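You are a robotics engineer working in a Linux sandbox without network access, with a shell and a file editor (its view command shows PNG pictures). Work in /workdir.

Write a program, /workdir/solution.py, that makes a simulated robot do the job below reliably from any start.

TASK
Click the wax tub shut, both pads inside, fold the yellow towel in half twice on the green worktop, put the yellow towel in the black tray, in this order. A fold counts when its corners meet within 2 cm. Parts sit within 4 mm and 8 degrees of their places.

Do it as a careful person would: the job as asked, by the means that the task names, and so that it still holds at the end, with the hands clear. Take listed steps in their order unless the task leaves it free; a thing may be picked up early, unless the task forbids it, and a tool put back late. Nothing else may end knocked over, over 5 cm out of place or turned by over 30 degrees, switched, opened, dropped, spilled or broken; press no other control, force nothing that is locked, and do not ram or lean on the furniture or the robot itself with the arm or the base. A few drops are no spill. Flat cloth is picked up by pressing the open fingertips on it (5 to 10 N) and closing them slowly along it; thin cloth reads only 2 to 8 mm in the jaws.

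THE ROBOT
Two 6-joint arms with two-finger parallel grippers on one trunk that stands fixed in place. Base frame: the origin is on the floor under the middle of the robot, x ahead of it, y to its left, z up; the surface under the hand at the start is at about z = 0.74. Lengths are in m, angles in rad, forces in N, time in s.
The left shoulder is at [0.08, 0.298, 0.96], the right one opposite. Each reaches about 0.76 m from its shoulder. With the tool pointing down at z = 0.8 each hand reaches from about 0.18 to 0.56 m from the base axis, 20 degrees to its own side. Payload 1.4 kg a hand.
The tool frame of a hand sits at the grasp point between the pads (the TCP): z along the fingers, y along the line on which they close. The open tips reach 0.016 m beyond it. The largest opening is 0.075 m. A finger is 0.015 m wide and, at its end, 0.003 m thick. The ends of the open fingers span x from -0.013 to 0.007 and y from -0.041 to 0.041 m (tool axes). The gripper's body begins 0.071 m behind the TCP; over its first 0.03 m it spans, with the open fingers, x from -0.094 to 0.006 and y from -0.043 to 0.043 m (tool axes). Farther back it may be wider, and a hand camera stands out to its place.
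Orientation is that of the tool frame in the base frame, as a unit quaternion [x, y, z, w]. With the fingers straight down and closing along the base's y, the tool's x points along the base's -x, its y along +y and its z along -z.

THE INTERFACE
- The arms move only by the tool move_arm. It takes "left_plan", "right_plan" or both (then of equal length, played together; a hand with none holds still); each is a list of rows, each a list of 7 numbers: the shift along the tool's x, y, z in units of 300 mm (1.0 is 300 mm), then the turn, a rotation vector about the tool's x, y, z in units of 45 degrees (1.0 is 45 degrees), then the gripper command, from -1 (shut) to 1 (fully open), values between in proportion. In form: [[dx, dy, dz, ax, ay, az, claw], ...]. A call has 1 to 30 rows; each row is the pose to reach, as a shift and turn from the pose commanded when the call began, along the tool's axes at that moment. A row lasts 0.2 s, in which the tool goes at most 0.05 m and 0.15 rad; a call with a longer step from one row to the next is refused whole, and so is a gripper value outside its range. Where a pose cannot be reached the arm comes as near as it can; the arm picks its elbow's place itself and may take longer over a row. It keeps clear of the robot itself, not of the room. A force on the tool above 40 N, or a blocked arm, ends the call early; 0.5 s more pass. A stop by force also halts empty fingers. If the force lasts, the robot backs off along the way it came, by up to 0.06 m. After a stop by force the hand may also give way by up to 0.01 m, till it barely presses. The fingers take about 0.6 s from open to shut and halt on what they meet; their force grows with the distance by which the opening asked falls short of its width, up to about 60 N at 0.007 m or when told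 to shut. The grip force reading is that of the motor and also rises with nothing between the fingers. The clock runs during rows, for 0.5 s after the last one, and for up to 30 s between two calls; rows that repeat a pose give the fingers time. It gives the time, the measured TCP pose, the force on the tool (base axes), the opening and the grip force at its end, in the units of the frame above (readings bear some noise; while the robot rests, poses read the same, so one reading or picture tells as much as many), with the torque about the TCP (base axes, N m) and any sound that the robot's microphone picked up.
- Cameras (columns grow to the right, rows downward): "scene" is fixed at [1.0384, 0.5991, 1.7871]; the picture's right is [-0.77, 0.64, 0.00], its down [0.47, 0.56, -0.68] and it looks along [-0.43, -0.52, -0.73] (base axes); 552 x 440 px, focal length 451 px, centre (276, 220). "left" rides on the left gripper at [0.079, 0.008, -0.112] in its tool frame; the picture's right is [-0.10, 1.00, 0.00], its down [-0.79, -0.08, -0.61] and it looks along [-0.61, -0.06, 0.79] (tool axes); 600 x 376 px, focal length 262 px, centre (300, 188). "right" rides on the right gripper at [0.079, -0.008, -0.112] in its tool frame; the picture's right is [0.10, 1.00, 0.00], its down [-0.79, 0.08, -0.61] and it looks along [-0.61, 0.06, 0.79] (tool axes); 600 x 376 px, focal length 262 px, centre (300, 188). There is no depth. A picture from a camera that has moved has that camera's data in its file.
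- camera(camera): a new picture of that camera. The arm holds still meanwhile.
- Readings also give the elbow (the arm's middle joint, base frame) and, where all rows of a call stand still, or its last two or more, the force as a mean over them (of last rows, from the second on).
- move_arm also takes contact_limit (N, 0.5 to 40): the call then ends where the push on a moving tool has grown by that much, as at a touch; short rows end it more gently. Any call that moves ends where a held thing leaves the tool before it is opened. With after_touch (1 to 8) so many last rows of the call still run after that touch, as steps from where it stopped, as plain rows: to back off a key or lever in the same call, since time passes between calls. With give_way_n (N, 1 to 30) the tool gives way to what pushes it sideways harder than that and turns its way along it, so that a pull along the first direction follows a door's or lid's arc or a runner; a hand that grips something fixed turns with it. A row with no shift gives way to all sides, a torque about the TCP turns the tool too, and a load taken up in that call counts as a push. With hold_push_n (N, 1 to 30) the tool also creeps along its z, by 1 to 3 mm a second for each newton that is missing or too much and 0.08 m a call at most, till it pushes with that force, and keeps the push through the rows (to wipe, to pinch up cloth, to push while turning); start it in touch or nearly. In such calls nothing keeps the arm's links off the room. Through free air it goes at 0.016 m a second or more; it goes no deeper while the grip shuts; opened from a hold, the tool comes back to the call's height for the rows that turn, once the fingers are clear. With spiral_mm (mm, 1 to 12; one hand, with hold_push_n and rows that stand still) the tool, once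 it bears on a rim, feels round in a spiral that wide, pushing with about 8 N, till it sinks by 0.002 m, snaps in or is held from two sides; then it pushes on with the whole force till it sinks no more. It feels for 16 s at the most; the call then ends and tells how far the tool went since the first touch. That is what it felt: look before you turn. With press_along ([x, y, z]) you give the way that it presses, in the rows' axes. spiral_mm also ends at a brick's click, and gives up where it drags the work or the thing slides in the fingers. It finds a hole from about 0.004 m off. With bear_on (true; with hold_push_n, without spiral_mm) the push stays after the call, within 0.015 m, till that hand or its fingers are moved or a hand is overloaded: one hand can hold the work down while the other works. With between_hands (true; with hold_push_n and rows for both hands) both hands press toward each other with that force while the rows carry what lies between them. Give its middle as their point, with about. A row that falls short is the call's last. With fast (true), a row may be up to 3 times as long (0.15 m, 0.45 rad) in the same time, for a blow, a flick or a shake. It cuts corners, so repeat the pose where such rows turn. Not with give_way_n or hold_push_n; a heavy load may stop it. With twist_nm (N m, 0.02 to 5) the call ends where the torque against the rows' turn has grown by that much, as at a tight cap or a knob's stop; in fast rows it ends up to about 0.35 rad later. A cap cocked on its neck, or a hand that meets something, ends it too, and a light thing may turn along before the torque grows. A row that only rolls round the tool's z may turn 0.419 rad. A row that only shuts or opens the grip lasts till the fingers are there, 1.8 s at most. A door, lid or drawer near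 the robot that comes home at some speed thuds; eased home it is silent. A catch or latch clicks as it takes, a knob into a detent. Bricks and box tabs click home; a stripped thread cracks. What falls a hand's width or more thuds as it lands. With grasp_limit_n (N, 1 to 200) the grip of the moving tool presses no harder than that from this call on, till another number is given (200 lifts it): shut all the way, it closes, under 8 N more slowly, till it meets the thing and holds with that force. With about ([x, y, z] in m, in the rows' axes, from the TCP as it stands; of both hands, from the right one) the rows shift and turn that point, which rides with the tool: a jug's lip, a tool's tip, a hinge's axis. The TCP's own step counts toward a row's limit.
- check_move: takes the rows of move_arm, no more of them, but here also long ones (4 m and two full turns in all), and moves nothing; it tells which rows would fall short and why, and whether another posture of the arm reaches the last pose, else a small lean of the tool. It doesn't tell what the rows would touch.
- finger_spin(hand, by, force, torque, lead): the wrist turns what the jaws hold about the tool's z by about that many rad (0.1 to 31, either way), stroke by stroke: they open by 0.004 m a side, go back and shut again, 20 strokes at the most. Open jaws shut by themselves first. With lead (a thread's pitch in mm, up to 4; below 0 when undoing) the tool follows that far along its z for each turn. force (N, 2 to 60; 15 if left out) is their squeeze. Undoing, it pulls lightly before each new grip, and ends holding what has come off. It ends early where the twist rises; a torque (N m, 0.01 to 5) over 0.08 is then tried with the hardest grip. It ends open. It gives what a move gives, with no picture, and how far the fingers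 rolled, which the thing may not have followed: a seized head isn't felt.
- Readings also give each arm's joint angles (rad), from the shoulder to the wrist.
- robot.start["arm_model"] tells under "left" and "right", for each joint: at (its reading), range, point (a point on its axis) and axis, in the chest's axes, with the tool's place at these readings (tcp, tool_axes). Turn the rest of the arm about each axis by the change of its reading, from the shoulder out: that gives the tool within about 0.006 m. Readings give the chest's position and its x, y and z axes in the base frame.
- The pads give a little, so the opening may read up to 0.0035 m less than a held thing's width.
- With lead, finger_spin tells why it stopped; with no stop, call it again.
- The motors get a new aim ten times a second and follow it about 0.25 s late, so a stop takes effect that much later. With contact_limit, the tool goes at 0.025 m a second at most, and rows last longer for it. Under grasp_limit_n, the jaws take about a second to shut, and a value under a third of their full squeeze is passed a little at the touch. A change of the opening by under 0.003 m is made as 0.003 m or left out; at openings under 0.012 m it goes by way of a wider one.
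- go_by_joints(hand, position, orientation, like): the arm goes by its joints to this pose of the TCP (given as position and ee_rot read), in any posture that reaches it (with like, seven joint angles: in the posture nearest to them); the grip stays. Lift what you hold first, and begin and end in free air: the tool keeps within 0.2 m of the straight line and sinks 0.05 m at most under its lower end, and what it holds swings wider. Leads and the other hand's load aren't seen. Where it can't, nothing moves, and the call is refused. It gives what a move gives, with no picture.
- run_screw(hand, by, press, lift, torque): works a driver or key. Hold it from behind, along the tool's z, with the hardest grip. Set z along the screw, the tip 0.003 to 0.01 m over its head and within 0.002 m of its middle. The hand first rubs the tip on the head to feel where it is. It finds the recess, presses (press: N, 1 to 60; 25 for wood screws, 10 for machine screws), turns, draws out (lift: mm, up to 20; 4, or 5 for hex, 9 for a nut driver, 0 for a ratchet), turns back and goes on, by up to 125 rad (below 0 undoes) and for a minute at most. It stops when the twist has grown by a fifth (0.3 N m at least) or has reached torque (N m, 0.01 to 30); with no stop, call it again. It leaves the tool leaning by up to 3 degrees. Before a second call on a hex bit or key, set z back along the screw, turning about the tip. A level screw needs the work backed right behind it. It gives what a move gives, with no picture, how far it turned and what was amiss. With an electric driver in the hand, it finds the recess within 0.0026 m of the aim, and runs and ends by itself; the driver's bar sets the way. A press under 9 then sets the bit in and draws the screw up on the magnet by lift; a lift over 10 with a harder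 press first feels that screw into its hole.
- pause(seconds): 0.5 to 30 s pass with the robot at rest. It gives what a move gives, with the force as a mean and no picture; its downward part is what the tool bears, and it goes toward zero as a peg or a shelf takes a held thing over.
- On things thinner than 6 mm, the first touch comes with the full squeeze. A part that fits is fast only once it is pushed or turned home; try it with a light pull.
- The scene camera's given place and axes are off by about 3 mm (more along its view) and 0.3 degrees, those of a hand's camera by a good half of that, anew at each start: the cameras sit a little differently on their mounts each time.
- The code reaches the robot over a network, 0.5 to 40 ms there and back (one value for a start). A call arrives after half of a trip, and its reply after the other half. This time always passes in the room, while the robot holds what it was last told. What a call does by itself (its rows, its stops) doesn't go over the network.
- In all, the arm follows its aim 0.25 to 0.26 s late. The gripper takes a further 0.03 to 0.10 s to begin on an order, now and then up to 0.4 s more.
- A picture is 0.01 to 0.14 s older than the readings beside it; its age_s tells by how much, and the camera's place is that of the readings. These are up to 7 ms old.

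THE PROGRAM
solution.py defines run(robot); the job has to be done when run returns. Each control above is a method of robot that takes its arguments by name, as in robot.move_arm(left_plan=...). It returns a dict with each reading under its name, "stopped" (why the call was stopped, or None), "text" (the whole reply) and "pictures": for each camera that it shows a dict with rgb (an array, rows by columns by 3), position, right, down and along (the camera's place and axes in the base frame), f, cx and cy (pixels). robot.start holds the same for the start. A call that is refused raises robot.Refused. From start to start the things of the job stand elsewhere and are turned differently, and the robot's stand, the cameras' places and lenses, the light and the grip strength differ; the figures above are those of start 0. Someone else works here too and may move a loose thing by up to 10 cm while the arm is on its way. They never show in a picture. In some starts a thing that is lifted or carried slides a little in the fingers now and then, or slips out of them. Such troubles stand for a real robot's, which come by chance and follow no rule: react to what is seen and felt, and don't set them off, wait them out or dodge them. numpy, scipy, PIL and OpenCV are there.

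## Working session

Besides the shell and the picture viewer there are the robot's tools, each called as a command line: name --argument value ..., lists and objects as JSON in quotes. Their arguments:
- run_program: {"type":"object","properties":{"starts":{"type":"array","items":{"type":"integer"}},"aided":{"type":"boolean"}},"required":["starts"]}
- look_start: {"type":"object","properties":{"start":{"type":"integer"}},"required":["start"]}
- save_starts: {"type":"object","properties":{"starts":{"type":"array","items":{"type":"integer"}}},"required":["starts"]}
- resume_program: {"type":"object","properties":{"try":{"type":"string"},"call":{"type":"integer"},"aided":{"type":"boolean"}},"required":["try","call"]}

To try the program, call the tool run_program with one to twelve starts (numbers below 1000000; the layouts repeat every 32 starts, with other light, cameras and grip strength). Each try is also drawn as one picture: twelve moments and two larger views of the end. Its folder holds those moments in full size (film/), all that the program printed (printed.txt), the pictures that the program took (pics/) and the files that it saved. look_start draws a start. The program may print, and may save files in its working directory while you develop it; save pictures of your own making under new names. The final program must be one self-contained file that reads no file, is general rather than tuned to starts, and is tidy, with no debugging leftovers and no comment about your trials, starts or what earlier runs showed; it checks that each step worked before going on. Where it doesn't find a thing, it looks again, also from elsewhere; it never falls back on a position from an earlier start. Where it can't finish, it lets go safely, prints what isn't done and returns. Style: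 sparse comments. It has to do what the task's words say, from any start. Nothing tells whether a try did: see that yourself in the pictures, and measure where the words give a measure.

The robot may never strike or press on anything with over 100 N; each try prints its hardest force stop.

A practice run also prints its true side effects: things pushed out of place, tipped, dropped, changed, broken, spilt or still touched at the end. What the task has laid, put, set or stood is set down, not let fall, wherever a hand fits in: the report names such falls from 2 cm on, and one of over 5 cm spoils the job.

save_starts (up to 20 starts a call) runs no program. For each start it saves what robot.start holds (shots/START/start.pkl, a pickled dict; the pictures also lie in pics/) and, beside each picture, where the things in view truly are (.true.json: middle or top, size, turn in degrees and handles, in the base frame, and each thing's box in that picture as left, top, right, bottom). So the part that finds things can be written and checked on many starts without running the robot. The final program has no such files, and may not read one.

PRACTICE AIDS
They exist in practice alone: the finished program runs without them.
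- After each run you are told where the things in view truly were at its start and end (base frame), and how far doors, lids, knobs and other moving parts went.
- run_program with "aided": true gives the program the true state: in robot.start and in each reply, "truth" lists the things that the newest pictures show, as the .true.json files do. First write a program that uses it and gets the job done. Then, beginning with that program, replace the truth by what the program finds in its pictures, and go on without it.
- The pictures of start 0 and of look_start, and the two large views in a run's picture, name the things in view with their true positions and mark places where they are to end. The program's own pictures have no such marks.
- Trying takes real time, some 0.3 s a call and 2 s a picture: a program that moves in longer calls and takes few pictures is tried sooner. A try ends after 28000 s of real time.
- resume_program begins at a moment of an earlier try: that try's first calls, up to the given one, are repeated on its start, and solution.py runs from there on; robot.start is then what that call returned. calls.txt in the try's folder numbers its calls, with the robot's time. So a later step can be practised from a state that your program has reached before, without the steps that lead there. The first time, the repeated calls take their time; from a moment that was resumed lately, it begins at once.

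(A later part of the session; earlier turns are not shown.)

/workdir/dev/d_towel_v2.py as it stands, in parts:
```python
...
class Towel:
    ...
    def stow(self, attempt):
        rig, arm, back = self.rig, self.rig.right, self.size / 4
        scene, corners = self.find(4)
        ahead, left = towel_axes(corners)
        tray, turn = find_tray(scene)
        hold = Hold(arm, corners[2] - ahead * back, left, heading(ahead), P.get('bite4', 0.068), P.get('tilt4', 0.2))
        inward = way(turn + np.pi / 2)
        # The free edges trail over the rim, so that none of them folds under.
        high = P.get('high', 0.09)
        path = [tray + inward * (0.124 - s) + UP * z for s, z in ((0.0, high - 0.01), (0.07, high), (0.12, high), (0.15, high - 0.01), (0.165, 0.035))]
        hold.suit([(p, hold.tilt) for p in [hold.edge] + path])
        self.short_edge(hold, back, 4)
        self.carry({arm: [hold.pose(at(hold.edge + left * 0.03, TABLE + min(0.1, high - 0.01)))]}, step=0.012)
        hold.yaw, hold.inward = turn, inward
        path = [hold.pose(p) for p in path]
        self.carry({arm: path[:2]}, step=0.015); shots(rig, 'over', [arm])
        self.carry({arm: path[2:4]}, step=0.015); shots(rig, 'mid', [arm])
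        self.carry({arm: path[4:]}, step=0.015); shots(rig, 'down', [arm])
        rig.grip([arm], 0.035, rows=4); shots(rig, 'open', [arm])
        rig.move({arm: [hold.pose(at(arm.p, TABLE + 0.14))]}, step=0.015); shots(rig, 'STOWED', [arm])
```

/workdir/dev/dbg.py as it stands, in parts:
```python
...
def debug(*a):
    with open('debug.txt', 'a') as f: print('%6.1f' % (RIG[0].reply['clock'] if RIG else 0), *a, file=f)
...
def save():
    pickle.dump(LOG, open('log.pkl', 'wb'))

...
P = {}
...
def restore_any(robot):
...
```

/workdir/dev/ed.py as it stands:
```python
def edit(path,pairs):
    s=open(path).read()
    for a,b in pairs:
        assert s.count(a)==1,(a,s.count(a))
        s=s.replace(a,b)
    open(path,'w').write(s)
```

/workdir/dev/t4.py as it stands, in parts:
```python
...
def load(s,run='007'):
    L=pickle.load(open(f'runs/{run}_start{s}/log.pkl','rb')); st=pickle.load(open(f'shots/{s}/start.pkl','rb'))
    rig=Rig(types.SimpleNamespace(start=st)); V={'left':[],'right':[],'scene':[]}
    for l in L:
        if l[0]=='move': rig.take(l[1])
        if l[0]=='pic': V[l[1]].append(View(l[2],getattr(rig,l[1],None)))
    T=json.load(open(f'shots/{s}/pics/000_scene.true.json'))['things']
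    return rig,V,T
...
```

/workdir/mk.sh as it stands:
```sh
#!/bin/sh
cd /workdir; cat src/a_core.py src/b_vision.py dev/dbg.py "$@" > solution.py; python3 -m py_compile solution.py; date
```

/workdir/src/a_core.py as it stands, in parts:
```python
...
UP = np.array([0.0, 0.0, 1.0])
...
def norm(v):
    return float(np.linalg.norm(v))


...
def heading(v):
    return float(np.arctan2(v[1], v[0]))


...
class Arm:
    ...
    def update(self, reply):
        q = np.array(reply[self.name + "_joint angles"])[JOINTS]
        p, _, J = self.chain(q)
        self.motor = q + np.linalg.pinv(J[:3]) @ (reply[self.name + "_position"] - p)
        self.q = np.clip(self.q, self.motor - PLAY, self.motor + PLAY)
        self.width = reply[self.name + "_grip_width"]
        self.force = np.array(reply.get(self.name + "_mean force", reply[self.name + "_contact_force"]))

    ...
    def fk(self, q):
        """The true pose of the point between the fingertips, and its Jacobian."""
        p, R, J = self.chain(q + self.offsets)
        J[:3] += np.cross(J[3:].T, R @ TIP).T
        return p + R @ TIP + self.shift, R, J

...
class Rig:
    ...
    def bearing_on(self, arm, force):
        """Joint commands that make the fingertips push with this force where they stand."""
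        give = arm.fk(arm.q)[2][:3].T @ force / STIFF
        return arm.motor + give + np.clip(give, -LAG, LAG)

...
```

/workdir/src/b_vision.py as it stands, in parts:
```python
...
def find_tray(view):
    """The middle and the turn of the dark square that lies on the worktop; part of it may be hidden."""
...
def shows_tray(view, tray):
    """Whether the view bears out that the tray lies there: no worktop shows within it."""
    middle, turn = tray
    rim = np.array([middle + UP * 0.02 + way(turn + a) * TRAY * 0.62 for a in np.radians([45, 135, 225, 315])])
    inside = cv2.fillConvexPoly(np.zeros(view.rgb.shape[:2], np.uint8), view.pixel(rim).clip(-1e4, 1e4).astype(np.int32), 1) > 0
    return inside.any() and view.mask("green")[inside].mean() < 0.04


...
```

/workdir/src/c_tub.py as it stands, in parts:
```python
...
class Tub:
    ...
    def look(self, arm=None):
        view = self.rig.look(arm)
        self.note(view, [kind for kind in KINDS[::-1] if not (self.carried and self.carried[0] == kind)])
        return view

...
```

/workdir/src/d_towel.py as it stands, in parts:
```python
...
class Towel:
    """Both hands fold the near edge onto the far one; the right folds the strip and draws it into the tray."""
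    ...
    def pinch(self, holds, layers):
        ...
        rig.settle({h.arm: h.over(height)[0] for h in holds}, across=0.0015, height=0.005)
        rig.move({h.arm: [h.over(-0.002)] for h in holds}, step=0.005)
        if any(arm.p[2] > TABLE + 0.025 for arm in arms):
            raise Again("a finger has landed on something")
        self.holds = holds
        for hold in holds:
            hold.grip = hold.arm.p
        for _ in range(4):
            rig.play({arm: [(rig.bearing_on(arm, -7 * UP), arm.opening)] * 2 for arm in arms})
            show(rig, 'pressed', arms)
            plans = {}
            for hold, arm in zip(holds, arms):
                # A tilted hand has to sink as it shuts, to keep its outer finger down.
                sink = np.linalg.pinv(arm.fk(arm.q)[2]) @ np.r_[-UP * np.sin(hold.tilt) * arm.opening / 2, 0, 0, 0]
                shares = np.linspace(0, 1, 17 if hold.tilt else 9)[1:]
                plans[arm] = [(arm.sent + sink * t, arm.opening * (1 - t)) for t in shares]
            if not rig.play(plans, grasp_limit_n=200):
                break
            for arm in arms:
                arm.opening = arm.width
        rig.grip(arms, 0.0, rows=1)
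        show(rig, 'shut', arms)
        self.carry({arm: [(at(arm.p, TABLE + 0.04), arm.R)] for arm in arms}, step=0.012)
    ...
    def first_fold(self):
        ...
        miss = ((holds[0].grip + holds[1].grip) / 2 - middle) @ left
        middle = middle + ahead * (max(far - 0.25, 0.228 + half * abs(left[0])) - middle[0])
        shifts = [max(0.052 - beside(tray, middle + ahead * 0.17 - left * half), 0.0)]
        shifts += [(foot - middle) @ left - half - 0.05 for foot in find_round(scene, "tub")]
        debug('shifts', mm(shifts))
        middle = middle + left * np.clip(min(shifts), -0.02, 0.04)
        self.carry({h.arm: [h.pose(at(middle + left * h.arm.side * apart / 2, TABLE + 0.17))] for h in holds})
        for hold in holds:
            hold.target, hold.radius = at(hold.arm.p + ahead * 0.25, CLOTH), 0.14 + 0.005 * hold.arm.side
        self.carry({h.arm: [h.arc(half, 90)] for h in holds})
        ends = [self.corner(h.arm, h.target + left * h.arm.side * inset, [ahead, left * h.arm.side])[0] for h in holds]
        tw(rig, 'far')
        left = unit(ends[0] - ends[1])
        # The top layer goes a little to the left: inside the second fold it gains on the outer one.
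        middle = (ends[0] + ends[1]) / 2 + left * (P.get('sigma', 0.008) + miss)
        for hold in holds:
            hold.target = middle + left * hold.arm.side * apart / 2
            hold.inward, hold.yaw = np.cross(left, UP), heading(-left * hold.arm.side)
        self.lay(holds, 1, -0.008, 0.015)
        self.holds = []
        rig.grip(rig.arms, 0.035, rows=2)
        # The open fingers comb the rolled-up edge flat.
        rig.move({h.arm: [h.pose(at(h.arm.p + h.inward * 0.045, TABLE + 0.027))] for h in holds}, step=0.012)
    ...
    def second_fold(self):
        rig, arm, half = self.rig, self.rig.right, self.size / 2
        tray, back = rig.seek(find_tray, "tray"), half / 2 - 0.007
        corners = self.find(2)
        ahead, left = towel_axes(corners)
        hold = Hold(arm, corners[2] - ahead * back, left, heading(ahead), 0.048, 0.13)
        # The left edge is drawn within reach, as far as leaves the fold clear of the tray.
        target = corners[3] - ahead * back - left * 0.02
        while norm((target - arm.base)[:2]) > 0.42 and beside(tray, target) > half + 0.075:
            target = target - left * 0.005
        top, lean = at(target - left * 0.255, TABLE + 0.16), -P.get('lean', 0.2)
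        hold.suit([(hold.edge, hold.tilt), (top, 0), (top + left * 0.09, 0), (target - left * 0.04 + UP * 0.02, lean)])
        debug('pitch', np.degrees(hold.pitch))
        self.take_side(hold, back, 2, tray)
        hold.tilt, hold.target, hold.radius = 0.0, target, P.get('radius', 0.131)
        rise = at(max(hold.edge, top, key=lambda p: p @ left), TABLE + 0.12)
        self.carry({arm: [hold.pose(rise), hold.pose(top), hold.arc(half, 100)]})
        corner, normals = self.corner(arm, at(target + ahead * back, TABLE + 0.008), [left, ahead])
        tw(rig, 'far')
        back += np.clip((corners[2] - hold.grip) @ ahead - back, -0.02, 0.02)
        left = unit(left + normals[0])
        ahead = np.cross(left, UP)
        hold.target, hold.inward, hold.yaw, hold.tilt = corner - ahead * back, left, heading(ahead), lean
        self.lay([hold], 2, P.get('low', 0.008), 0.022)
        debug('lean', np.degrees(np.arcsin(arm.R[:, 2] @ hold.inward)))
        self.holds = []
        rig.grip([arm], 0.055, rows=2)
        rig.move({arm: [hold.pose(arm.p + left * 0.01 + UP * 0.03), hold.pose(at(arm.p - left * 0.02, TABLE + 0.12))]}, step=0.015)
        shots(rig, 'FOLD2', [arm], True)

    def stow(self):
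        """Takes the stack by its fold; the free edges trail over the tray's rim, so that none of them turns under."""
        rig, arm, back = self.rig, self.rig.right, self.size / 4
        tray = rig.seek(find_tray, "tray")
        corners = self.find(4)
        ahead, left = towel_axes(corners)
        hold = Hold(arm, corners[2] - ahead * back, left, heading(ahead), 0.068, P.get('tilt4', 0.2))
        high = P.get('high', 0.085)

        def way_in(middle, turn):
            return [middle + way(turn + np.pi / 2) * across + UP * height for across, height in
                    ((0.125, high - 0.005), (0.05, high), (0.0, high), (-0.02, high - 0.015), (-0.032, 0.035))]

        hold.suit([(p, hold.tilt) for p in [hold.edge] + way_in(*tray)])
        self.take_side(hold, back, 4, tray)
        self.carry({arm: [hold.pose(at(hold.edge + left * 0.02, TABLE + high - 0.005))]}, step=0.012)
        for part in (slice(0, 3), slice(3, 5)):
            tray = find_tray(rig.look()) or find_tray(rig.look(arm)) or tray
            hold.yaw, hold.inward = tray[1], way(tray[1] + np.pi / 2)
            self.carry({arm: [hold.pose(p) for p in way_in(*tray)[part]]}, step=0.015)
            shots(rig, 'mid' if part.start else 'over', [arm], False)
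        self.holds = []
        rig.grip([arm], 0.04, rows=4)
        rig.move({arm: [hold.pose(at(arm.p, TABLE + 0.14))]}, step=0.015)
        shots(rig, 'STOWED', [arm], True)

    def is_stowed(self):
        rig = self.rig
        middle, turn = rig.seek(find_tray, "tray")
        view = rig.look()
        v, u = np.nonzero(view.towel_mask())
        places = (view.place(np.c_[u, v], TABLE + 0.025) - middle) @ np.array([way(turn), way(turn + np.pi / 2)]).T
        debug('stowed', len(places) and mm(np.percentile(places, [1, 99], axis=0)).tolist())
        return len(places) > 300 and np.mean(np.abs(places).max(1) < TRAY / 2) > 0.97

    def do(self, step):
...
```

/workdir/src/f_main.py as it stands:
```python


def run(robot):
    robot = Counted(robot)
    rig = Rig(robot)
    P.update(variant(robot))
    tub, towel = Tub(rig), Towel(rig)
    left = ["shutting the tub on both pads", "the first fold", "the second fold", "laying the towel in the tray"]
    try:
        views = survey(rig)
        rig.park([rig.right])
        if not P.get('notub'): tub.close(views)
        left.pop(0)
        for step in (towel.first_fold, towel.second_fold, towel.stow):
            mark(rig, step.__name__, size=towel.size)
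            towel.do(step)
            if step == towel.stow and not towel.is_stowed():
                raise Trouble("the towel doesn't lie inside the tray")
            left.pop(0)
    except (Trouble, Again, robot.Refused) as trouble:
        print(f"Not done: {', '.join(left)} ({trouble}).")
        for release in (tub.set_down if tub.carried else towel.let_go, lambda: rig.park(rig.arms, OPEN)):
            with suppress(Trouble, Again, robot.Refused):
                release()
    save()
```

```bash
cd /workdir; grep -H VARIANT runs/*/debug.txt 2>/dev/null | grep -v '{}' | sed 's/runs.//; s/.debug.txt: *[0-9.]* VARIANT//' | cut -c1-150 | head -90; ls dev
```

```text
020_start20 bite3=0.05, along3=0.22, tilt3=0.3, lay=0.3
021_start20 bite3=0.05, along3=0.22, tilt3=0.3, lay=0.3
022_start20 bite3=0.045, along3=0.22, tilt3=0.55, slide=0.025, lay=0.55
023_start20 bite3=0.04, along3=0.15, tilt3=0.4, lay=0.4
025_start22 back=.085,lean=0
026_start22 back=.05,lean=0
027_start22 back=.085,lean=.45
028_start22 back=.05,lean=.45
029_start1 back=.085,lean=.4,bite4=.068,high=.15
029_start12 back=.055,lean=0,bite4=.06,high=.09
029_start19 back=.085,lean=.4,bite4=.068,high=.15
029_start20 back=.055,lean=.4,bite4=.068,high=.09
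029_start22 back=.055,lean=.4,bite4=.068,high=.09
029_start26 back=.085,lean=0,bite4=.06,high=.15
029_start4 back=.055,lean=0,bite4=.06,high=.09
029_start9 back=.085,lean=0,bite4=.06,high=.15
030_start1 list=[(.038,.1),(.048,.14),(.038,.2),(.048,.2),(.056,.14),(.048,.08)]
031_start12 list=[(.048,.2),(.038,.2),(.048,.14),(.038,.1),(.048,.08),(.056,.14)]
032_start4 list=[(.056,.14),(.048,.08),(.038,.1),(.048,.14),(.048,.2),(.038,.2)]
033_start9 list=[(.048,.14),(.056,.14),(.048,.2),(.048,.08),(.038,.2),(.038,.1)]
034_start0 
034_start10 
034_start11 
034_start13 
034_start15 radius=.128,high=.09,tilt4=.2
034_start17 
034_start2 
034_start23 
034_start27 
034_start28 
034_start6 radius=.128,high=.09,tilt4=.2
034_start7 
035_start11 {'notub': 1, 'once': 1}
035_start13 {'notub': 1, 'once': 1, 'radius': 0.122, 'high': 0.07}
035_start26 {'notub': 1, 'once': 1, 'radius': 0.129, 'tilt4': 0.3}
035_start27 {'notub': 1, 'once': 1, 'radius': 0.122, 'tilt4': 0.3}
035_start3 {'notub': 1, 'once': 1, 'radius': 0.122, 'tilt4': 0.1}
035_start5 {'notub': 1, 'once': 1, 'radius': 0.118, 'tilt4': 0.1}
035_start7 {'notub': 1, 'once': 1, 'radius': 0.118, 'high': 0.07, 'slide2': 1}
035_start8 {'notub': 1, 'once': 1, 'radius': 0.129, 'slide4': 1}
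036_start134 {'draw': 1}
039_start132 {'notub': 1, 'radius': 0.142, 'low': 0.022}
039_start133 {'notub': 1, 'radius': 0.142, 'low': 0.022}
039_start137 {'notub': 1, 'radius': 0.142, 'low': 0.022}
039_start144 {'notub': 1, 'radius': 0.142, 'low': 0.022}
039_start145 {'notub': 1, 'radius': 0.142, 'low': 0.022}
039_start148 {'notub': 1, 'radius': 0.142, 'low': 0.022}
039_start150 {'notub': 1}
039_start154 {'notub': 1}
039_start155 {'notub': 1}
039_start156 {'notub': 1}
039_start157 {'notub': 1}
039_start158 {'notub': 1}
a1.py
a2.py
a3.py
a4.py
a5.py
a6.py
a7.pkl
a7.py
a8.py
a9.py
base0.py
c0.py
cr.py
d_towel_v1.py
d_towel_v2.py
d_towel_v3.py
dbg.py
e1.py
e2.py
e3.py
e4.py
e5.py
e6.py
e7.py
e8.py
e9.py
ed.py
f1.py
f1s.py
f1t.py
f2.py
f2s.py
f2t.py
f3.py
f4.py
f5.py
f6.py
f7.py
g.sh
g1.py
h1.py
h2.py
h3.py
h4.py
kin.py
lib.py
old_core.py
old_vision.py
ov.py
ov2.py
ov3.py
pic.py
queue.txt
rep.py
sheet.py
sheet0.png
sheet1.png
st.py
t1.py
t10.py
t11.py
t12.py
t13.py
t2.py
t3.py
t4.py
t5.py
t6.py
t7.py
t8.py
t9.py
tags.py
trayeval.py
trayset.pkl
trayset.py
two.py
v.png
v2.png
variants.txt
vis0.py
```

```bash
cd /workdir; python3 dev/tags.py 039_start157,039_start148,038_start148,038_start140 FOLD2:right,lift:right,over:right,STOWED:right 400 4
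```

```text
(no output)
```

View /workdir/dev/v.png

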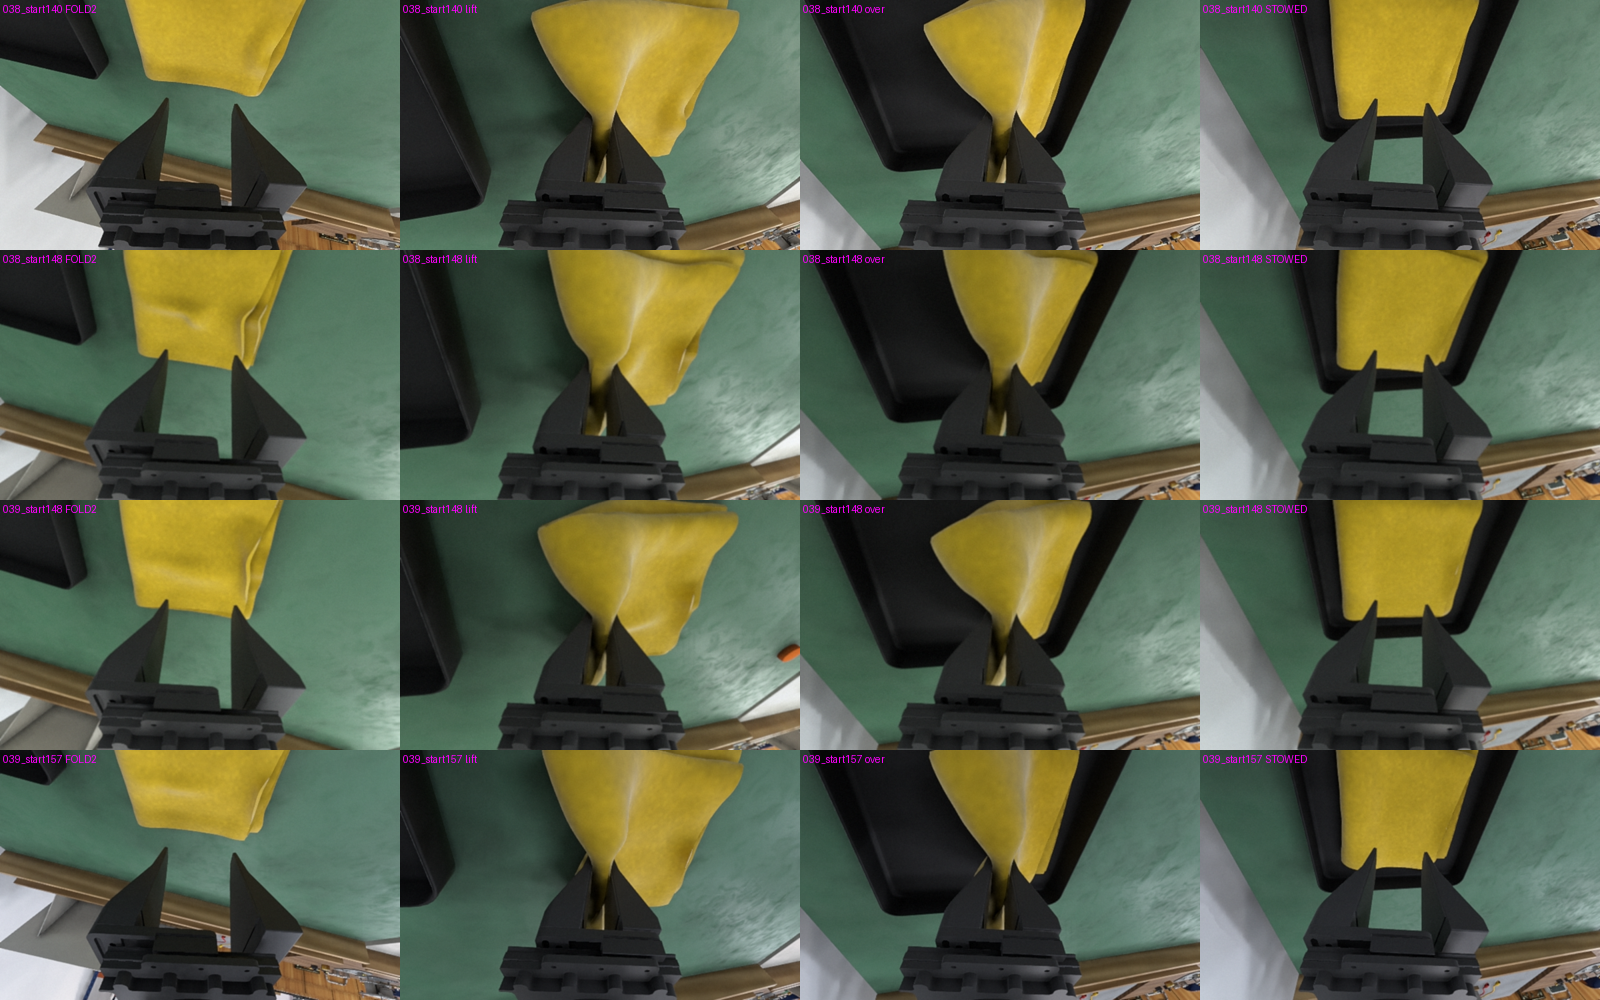

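```bash
cd /workdir; python3 - <<'E'
exec(open('dev/ed.py').read())
edit('src/d_towel.py',[
('''            tray = find_tray(rig.look()) or find_tray(rig.look(arm)) or tray
''','''            view = rig.look()
            if not shows_tray(view, tray):
                tray = find_tray(view) or tray
'''),
('''                sink = np.linalg.pinv(arm.fk(arm.q)[2]) @ np.r_[-UP * np.sin(hold.tilt) * arm.opening / 2, 0, 0, 0]
''','''                sink = np.linalg.pinv(arm.fk(arm.q)[2]) @ np.r_[(hold.inward * P.get('pin%d' % layers, 0) - UP * np.sin(hold.tilt)) * arm.opening / 2, 0, 0, 0]
'''),
('''heading(ahead), 0.068, P.get('tilt4', 0.2))''','''heading(ahead), P.get('bite4', 0.068), P.get('tilt4', 0.2))'''),
('''self.rig.right, self.size / 4''','''self.rig.right, P.get('back4', self.size / 4)'''),
('''rig.bearing_on(arm, -7 * UP)''','''rig.bearing_on(arm, -P.get('press%d' % layers, 7) * UP)'''),
])
E
cat > dev/x_stow.py <<'E'


def run(robot):
    rig, path = restore_any(robot)
    Q = open('/workdir/dev/queue.txt').read().strip().split('\n')
    open('/workdir/dev/queue.txt', 'w').write('\n'.join(Q[1:]))
    P.update(eval('dict(%s)' % Q[0])); debug('VARIANT', path.split('/')[-2], Q[0])
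    towel = Towel(rig); towel.size = pickle.load(open(path, 'rb'))['state']['size']
    try:
        towel.do(towel.stow)
    finally:
        save()
E
./mk.sh src/c_tub.py src/d_towel.py src/e_survey.py dev/x_stow.py; grep -H 'MARK stow' runs/03[689]_*/debug.txt | awk '{print $1,$NF}' | sed 's/runs.//; s/.debug.txt://' | tr '\n' ';'
printf '%s\n' "pin4=1" "tilt4=.4,bite4=.06" "bite4=.052" "pin4=1" "tilt4=.4,bite4=.06" "bite4=.052" > dev/queue.txt
```

```text
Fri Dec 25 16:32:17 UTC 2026
036_start129 188;036_start130 239;036_start131 188;036_start132 197;036_start133 189;036_start134 206;036_start135 191;036_start136 189;036_start137 189;036_start138 246;036_start139 184;038_start128 170;038_start140 177;038_start141 184;038_start142 174;038_start143 185;038_start144 189;038_start145 167;038_start146 177;038_start147 229;038_start148 190;038_start149 198;038_start150 184;039_start132 80;039_start133 91;039_start137 82;039_start144 82;039_start145 86;039_start148 82;039_start150 74;039_start154 78;039_start155 76;039_start156 77;039_start157 81;039_start158 73;
```

resume_program --try "039_start157" --call 81 --aided true

```text
start 157: the program ran to its end; ended at 121 s after 27 calls; force stops 0; side effects: none; picture: runs/040_start157/film.png
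truly, at the start (base frame, m): wax tub middle [0.272, 0.275, 0.772], turned 92.0 degrees; wax pad middle [0.361, 0.343, 0.748], turned -69.0 degrees; wax pad middle [0.405, 0.44, 0.748], turned 161.0 degrees; tub lid middle [0.303, 0.457, 0.747], turned -2.0 degrees; yellow towel middle [0.467, 0.083, 0.744], its own corners [[0.27, 0.229, 0.744], [0.311, -0.111, 0.743], [0.666, -0.072, 0.745], [0.621, 0.281, 0.744]], 98% lying open; green worktop top [0.502, 0.05, 0.74], turned -90.0 degrees; black tray top [0.36, -0.3, 0.744], turned -90.0 degrees; black tray middle [0.36, -0.3, 0.76], turned -90.0 degrees
truly, at the end (base frame, m): wax tub middle [0.272, 0.275, 0.772], turned 92.0 degrees; wax pad middle [0.361, 0.343, 0.748], turned -69.0 degrees; wax pad middle [0.405, 0.44, 0.748], turned 161.0 degrees; tub lid middle [0.303, 0.457, 0.747], turned -2.0 degrees; yellow towel middle [0.362, -0.297, 0.757], its own corners [[0.445, -0.21, 0.753], [0.458, -0.232, 0.747], [0.459, -0.239, 0.761], [0.446, -0.202, 0.747]], 26% lying open; green worktop top [0.502, 0.05, 0.74], turned -90.0 degrees; black tray top [0.36, -0.3, 0.744], turned -90.0 degrees; black tray middle [0.36, -0.3, 0.76], turned -90.0 degrees
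```

resume_program --try "039_start157" --call 81 --aided true

```text
start 157: the program ran to its end; ended at 182 s after 65 calls; force stops 0; side effects: none; picture: runs/041_start157/film.png
truly, at the start (base frame, m): wax tub middle [0.272, 0.275, 0.772], turned 92.0 degrees; wax pad middle [0.361, 0.343, 0.748], turned -69.0 degrees; wax pad middle [0.405, 0.44, 0.748], turned 161.0 degrees; tub lid middle [0.303, 0.457, 0.747], turned -2.0 degrees; yellow towel middle [0.467, 0.083, 0.744], its own corners [[0.27, 0.229, 0.744], [0.311, -0.111, 0.743], [0.666, -0.072, 0.745], [0.621, 0.281, 0.744]], 98% lying open; green worktop top [0.502, 0.05, 0.74], turned -90.0 degrees; black tray top [0.36, -0.3, 0.744], turned -90.0 degrees; black tray middle [0.36, -0.3, 0.76], turned -90.0 degrees
truly, at the end (base frame, m): wax tub middle [0.272, 0.275, 0.772], turned 92.0 degrees; wax pad middle [0.361, 0.343, 0.748], turned -69.0 degrees; wax pad middle [0.405, 0.44, 0.748], turned 161.0 degrees; tub lid middle [0.303, 0.457, 0.747], turned -2.0 degrees; yellow towel middle [0.362, -0.28, 0.756], its own corners [[0.438, -0.183, 0.751], [0.453, -0.203, 0.748], [0.455, -0.215, 0.761], [0.442, -0.187, 0.747]], 27% lying open; green worktop top [0.502, 0.05, 0.74], turned -90.0 degrees; black tray top [0.36, -0.3, 0.744], turned -90.0 degrees; black tray middle [0.36, -0.3, 0.76], turned -90.0 degrees
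```

resume_program --try "039_start157" --call 81 --aided true

```text
start 157: the program ran to its end; ended at 126 s after 27 calls; force stops 0; side effects: none; picture: runs/042_start157/film.png
truly, at the start (base frame, m): wax tub middle [0.272, 0.275, 0.772], turned 92.0 degrees; wax pad middle [0.361, 0.343, 0.748], turned -69.0 degrees; wax pad middle [0.405, 0.44, 0.748], turned 161.0 degrees; tub lid middle [0.303, 0.457, 0.747], turned -2.0 degrees; yellow towel middle [0.467, 0.083, 0.744], its own corners [[0.27, 0.229, 0.744], [0.311, -0.111, 0.743], [0.666, -0.072, 0.745], [0.621, 0.281, 0.744]], 98% lying open; green worktop top [0.502, 0.05, 0.74], turned -90.0 degrees; black tray top [0.36, -0.3, 0.744], turned -90.0 degrees; black tray middle [0.36, -0.3, 0.76], turned -90.0 degrees
truly, at the end (base frame, m): wax tub middle [0.272, 0.275, 0.772], turned 92.0 degrees; wax pad middle [0.361, 0.343, 0.748], turned -69.0 degrees; wax pad middle [0.405, 0.44, 0.748], turned 161.0 degrees; tub lid middle [0.303, 0.457, 0.747], turned -2.0 degrees; yellow towel middle [0.364, -0.289, 0.756], its own corners [[0.448, -0.202, 0.753], [0.461, -0.223, 0.747], [0.462, -0.229, 0.761], [0.451, -0.2, 0.747]], 27% lying open; green worktop top [0.502, 0.05, 0.74], turned -90.0 degrees; black tray top [0.36, -0.3, 0.744], turned -90.0 degrees; black tray middle [0.36, -0.3, 0.76], turned -90.0 degrees
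```

resume_program --try "038_start148" --call 190 --aided true

```text
start 148: the program ran to its end; ended at 230 s after 27 calls; force stops 0; side effects: none; picture: runs/043_start148/film.png
truly, at the start (base frame, m): wax tub middle [0.353, 0.288, 0.772], turned -43.0 degrees; wax pad middle [0.306, 0.179, 0.748], turned -144.0 degrees; wax pad middle [0.528, 0.341, 0.748], turned 2.0 degrees; tub lid middle [0.339, 0.379, 0.747], turned -93.0 degrees; yellow towel middle [0.458, -0.028, 0.744], its own corners [[0.264, 0.123, 0.744], [0.298, -0.219, 0.743], [0.653, -0.187, 0.745], [0.616, 0.166, 0.744]], 97% lying open; green worktop top [0.552, -0.05, 0.74], turned -90.0 degrees; black tray top [0.41, -0.4, 0.744], turned -90.0 degrees; black tray middle [0.41, -0.4, 0.76], turned -90.0 degrees
truly, at the end (base frame, m): wax tub middle [0.354, 0.288, 0.772], turned -43.0 degrees; wax pad middle [0.355, 0.287, 0.777], turned -120.0 degrees; wax pad middle [0.353, 0.288, 0.793], turned 32.0 degrees; tub lid middle [0.354, 0.288, 0.799], turned -131.0 degrees; yellow towel middle [0.411, -0.4, 0.756], its own corners [[0.497, -0.314, 0.753], [0.508, -0.332, 0.748], [0.511, -0.346, 0.761], [0.503, -0.317, 0.748]], 27% lying open; green worktop top [0.552, -0.05, 0.74], turned -90.0 degrees; black tray top [0.41, -0.4, 0.744], turned -90.0 degrees; black tray middle [0.41, -0.4, 0.76], turned -90.0 degrees
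```

resume_program --try "038_start148" --call 190 --aided true

```text
start 148: the program crashed; ended at 303 s after 73 calls; force stops 0; side effects: none; picture: runs/044_start148/film.png
truly, at the start (base frame, m): wax tub middle [0.353, 0.288, 0.772], turned -43.0 degrees; wax pad middle [0.306, 0.179, 0.748], turned -144.0 degrees; wax pad middle [0.528, 0.341, 0.748], turned 2.0 degrees; tub lid middle [0.339, 0.379, 0.747], turned -93.0 degrees; yellow towel middle [0.458, -0.028, 0.744], its own corners [[0.264, 0.123, 0.744], [0.298, -0.219, 0.743], [0.653, -0.187, 0.745], [0.616, 0.166, 0.744]], 97% lying open; green worktop top [0.552, -0.05, 0.74], turned -90.0 degrees; black tray top [0.41, -0.4, 0.744], turned -90.0 degrees; black tray middle [0.41, -0.4, 0.76], turned -90.0 degrees
truly, at the end (base frame, m): wax tub middle [0.354, 0.288, 0.772], turned -43.0 degrees; tub lid middle [0.354, 0.288, 0.799], turned -131.0 degrees; yellow towel middle [0.437, -0.154, 0.752], its own corners [[0.506, -0.05, 0.749], [0.515, -0.063, 0.751], [0.518, -0.085, 0.762], [0.516, -0.055, 0.744]], 26% lying open; green worktop top [0.552, -0.05, 0.74], turned -90.0 degrees; black tray top [0.41, -0.4, 0.744], turned -90.0 degrees; black tray middle [0.41, -0.4, 0.76], turned -90.0 degrees
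Traceback (most recent call last):
  File "solution.py", line 1422, in do
    return step()
  File "solution.py", line 1396, in stow
    self.take_side(hold, back, 4, tray)
    ~~~~~~~~~~~~~~^^^^^^^^^^^^^^^^^^^^^
  File "solution.py", line 1350, in take_side
    self.pinch([hold], layers)
    ~~~~~~~~~~^^^^^^^^^^^^^^^^
  File "solution.py", line 1225, in pinch
    raise Again("the jaws hold too few layers")
<run_path>.Again: the jaws hold too few layers

The above exception was the direct cause of the following exception:

Traceback (most recent call last):
  File "solution.py", line 1463, in run
    towel.do(towel.stow)
    ~~~~~~~~^^^^^^^^^^^^
  File "solution.py", line 1427, in do
    raise Trouble(again) from again
<run_path>.Trouble: the jaws hold too few layers
```

resume_program --try "038_start148" --call 190 --aided true

```text
start 148: the program ran to its end; ended at 234 s after 26 calls; force stops 0; side effects: none; picture: runs/045_start148/film.png
truly, at the start (base frame, m): wax tub middle [0.353, 0.288, 0.772], turned -43.0 degrees; wax pad middle [0.306, 0.179, 0.748], turned -144.0 degrees; wax pad middle [0.528, 0.341, 0.748], turned 2.0 degrees; tub lid middle [0.339, 0.379, 0.747], turned -93.0 degrees; yellow towel middle [0.458, -0.028, 0.744], its own corners [[0.264, 0.123, 0.744], [0.298, -0.219, 0.743], [0.653, -0.187, 0.745], [0.616, 0.166, 0.744]], 97% lying open; green worktop top [0.552, -0.05, 0.74], turned -90.0 degrees; black tray top [0.41, -0.4, 0.744], turned -90.0 degrees; black tray middle [0.41, -0.4, 0.76], turned -90.0 degrees
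truly, at the end (base frame, m): wax tub middle [0.354, 0.288, 0.772], turned -43.0 degrees; tub lid middle [0.354, 0.288, 0.799], turned -131.0 degrees; yellow towel middle [0.412, -0.385, 0.756], its own corners [[0.494, -0.298, 0.753], [0.506, -0.312, 0.749], [0.509, -0.323, 0.762], [0.501, -0.3, 0.748]], 26% lying open; green worktop top [0.552, -0.05, 0.74], turned -90.0 degrees; black tray top [0.41, -0.4, 0.744], turned -90.0 degrees; black tray middle [0.41, -0.4, 0.76], turned -90.0 degrees
```

```bash
cd /workdir; cat > dev/sx.py <<'E'
import sys,glob,re
import numpy as np
for d in sorted(glob.glob('/workdir/runs/*')):
    if int(d.split('/')[-1][:3])<int(sys.argv[1]) or not glob.glob(d+'/debug.txt'): continue
    t=open(d+'/debug.txt').read(); v=re.search('VARIANT (.*)',t); ag=t.count('AGAIN'); t=t[t.rfind('find ['):]
    s=''
    for m in re.finditer(r'TOWEL (\w*) (\[\[.*\]\])',t):
        Q=np.array(eval(m[2]))[:,:2]; A,B,C,D=Q
        if m[1] in ('','STOWED'): s+=' | A%s B%s C%s max %.0f'%(A-D,B-D,C-D,max(np.linalg.norm(p-q) for p in Q for q in Q))
    print(d.split('/')[-1][:3],v and v[1],'w',*re.findall(r'shut .* w (\S+)',t),re.sub(r'\s+',' ',s).replace('[ ','['),'AGAIN'*ag)
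E
python3 dev/sx.py 40
```

```text
040 039_start157 pin4=1 w 11.0  | A[-5 5] B[10 -9] C[2 -12] max 21 | A[-1 -8] B[12 -30] C[13 -37] max 39 
041 039_start157 tilt4=.4,bite4=.06 w 9.9  | A[-6 5] B[10 -11] C[7 -21] max 29 | A[-4 4] B[11 -16] C[13 -28] max 36 AGAINAGAIN
042 039_start157 bite4=.052 w 12.2  | A[-5 5] B[10 -9] C[2 -12] max 21 | A[-3 -2] B[10 -23] C[11 -29] max 31 
043 038_start148 pin4=1 w 13.6  | A[-11 6] B[-6 0] C[-4 -14] max 21 | A[-6 3] B[5 -15] C[8 -29] max 35 
044 038_start148 tilt4=.4,bite4=.06 w 8.8  | A[-11 5] B[-2 -8] C[1 -25] max 32 AGAINAGAINAGAINAGAIN
045 038_start148 bite4=.052 w 12.2  | A[-11 6] B[-6 0] C[-4 -14] max 21 | A[-7 2] B[5 -12] C[8 -23] max 29 
```

```bash
cd /workdir; python3 - <<'E'
exec(open('dev/ed.py').read())
edit('src/d_towel.py',[
('''np.r_[(hold.inward * P.get('pin%d' % layers, 0) - UP * np.sin(hold.tilt)) * arm.opening / 2, 0, 0, 0]''','''np.r_[-UP * np.sin(hold.tilt) * arm.opening / 2, 0, 0, 0]'''),
('''-P.get('press%d' % layers, 7) * UP''','''-7 * UP'''),
("P.get('bite4', 0.068)","P.get('bite4', 0.056)"),
("((0.125, high - 0.005), (0.05, high), (0.0, high), (-0.02, high - 0.015), (-0.032, 0.035))","((0.125, high - 0.005), (0.05, high), (-0.005, high), (-0.028, high - 0.015), (-0.042, 0.035))"),
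("0.14 + 0.005 * hold.arm.side","0.138 + 0.007 * hold.arm.side"),
("P.get('sigma', 0.008)","P.get('sigma', 0.006)"),
("P.get('radius', 0.131)","P.get('radius', 0.141)"),
("P.get('low', 0.008)","P.get('low', -0.002)"),
("corner - ahead * back, left, heading(ahead), lean","corner - ahead * (back + P.get('short', 0.004)), left, heading(ahead), lean"),
])
E
echo "{'all': dict(notub=1)}" > dev/variants.txt; ./mk.sh src/c_tub.py src/d_towel.py src/e_survey.py src/f_main.py
```

```text
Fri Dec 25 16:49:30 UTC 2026
```

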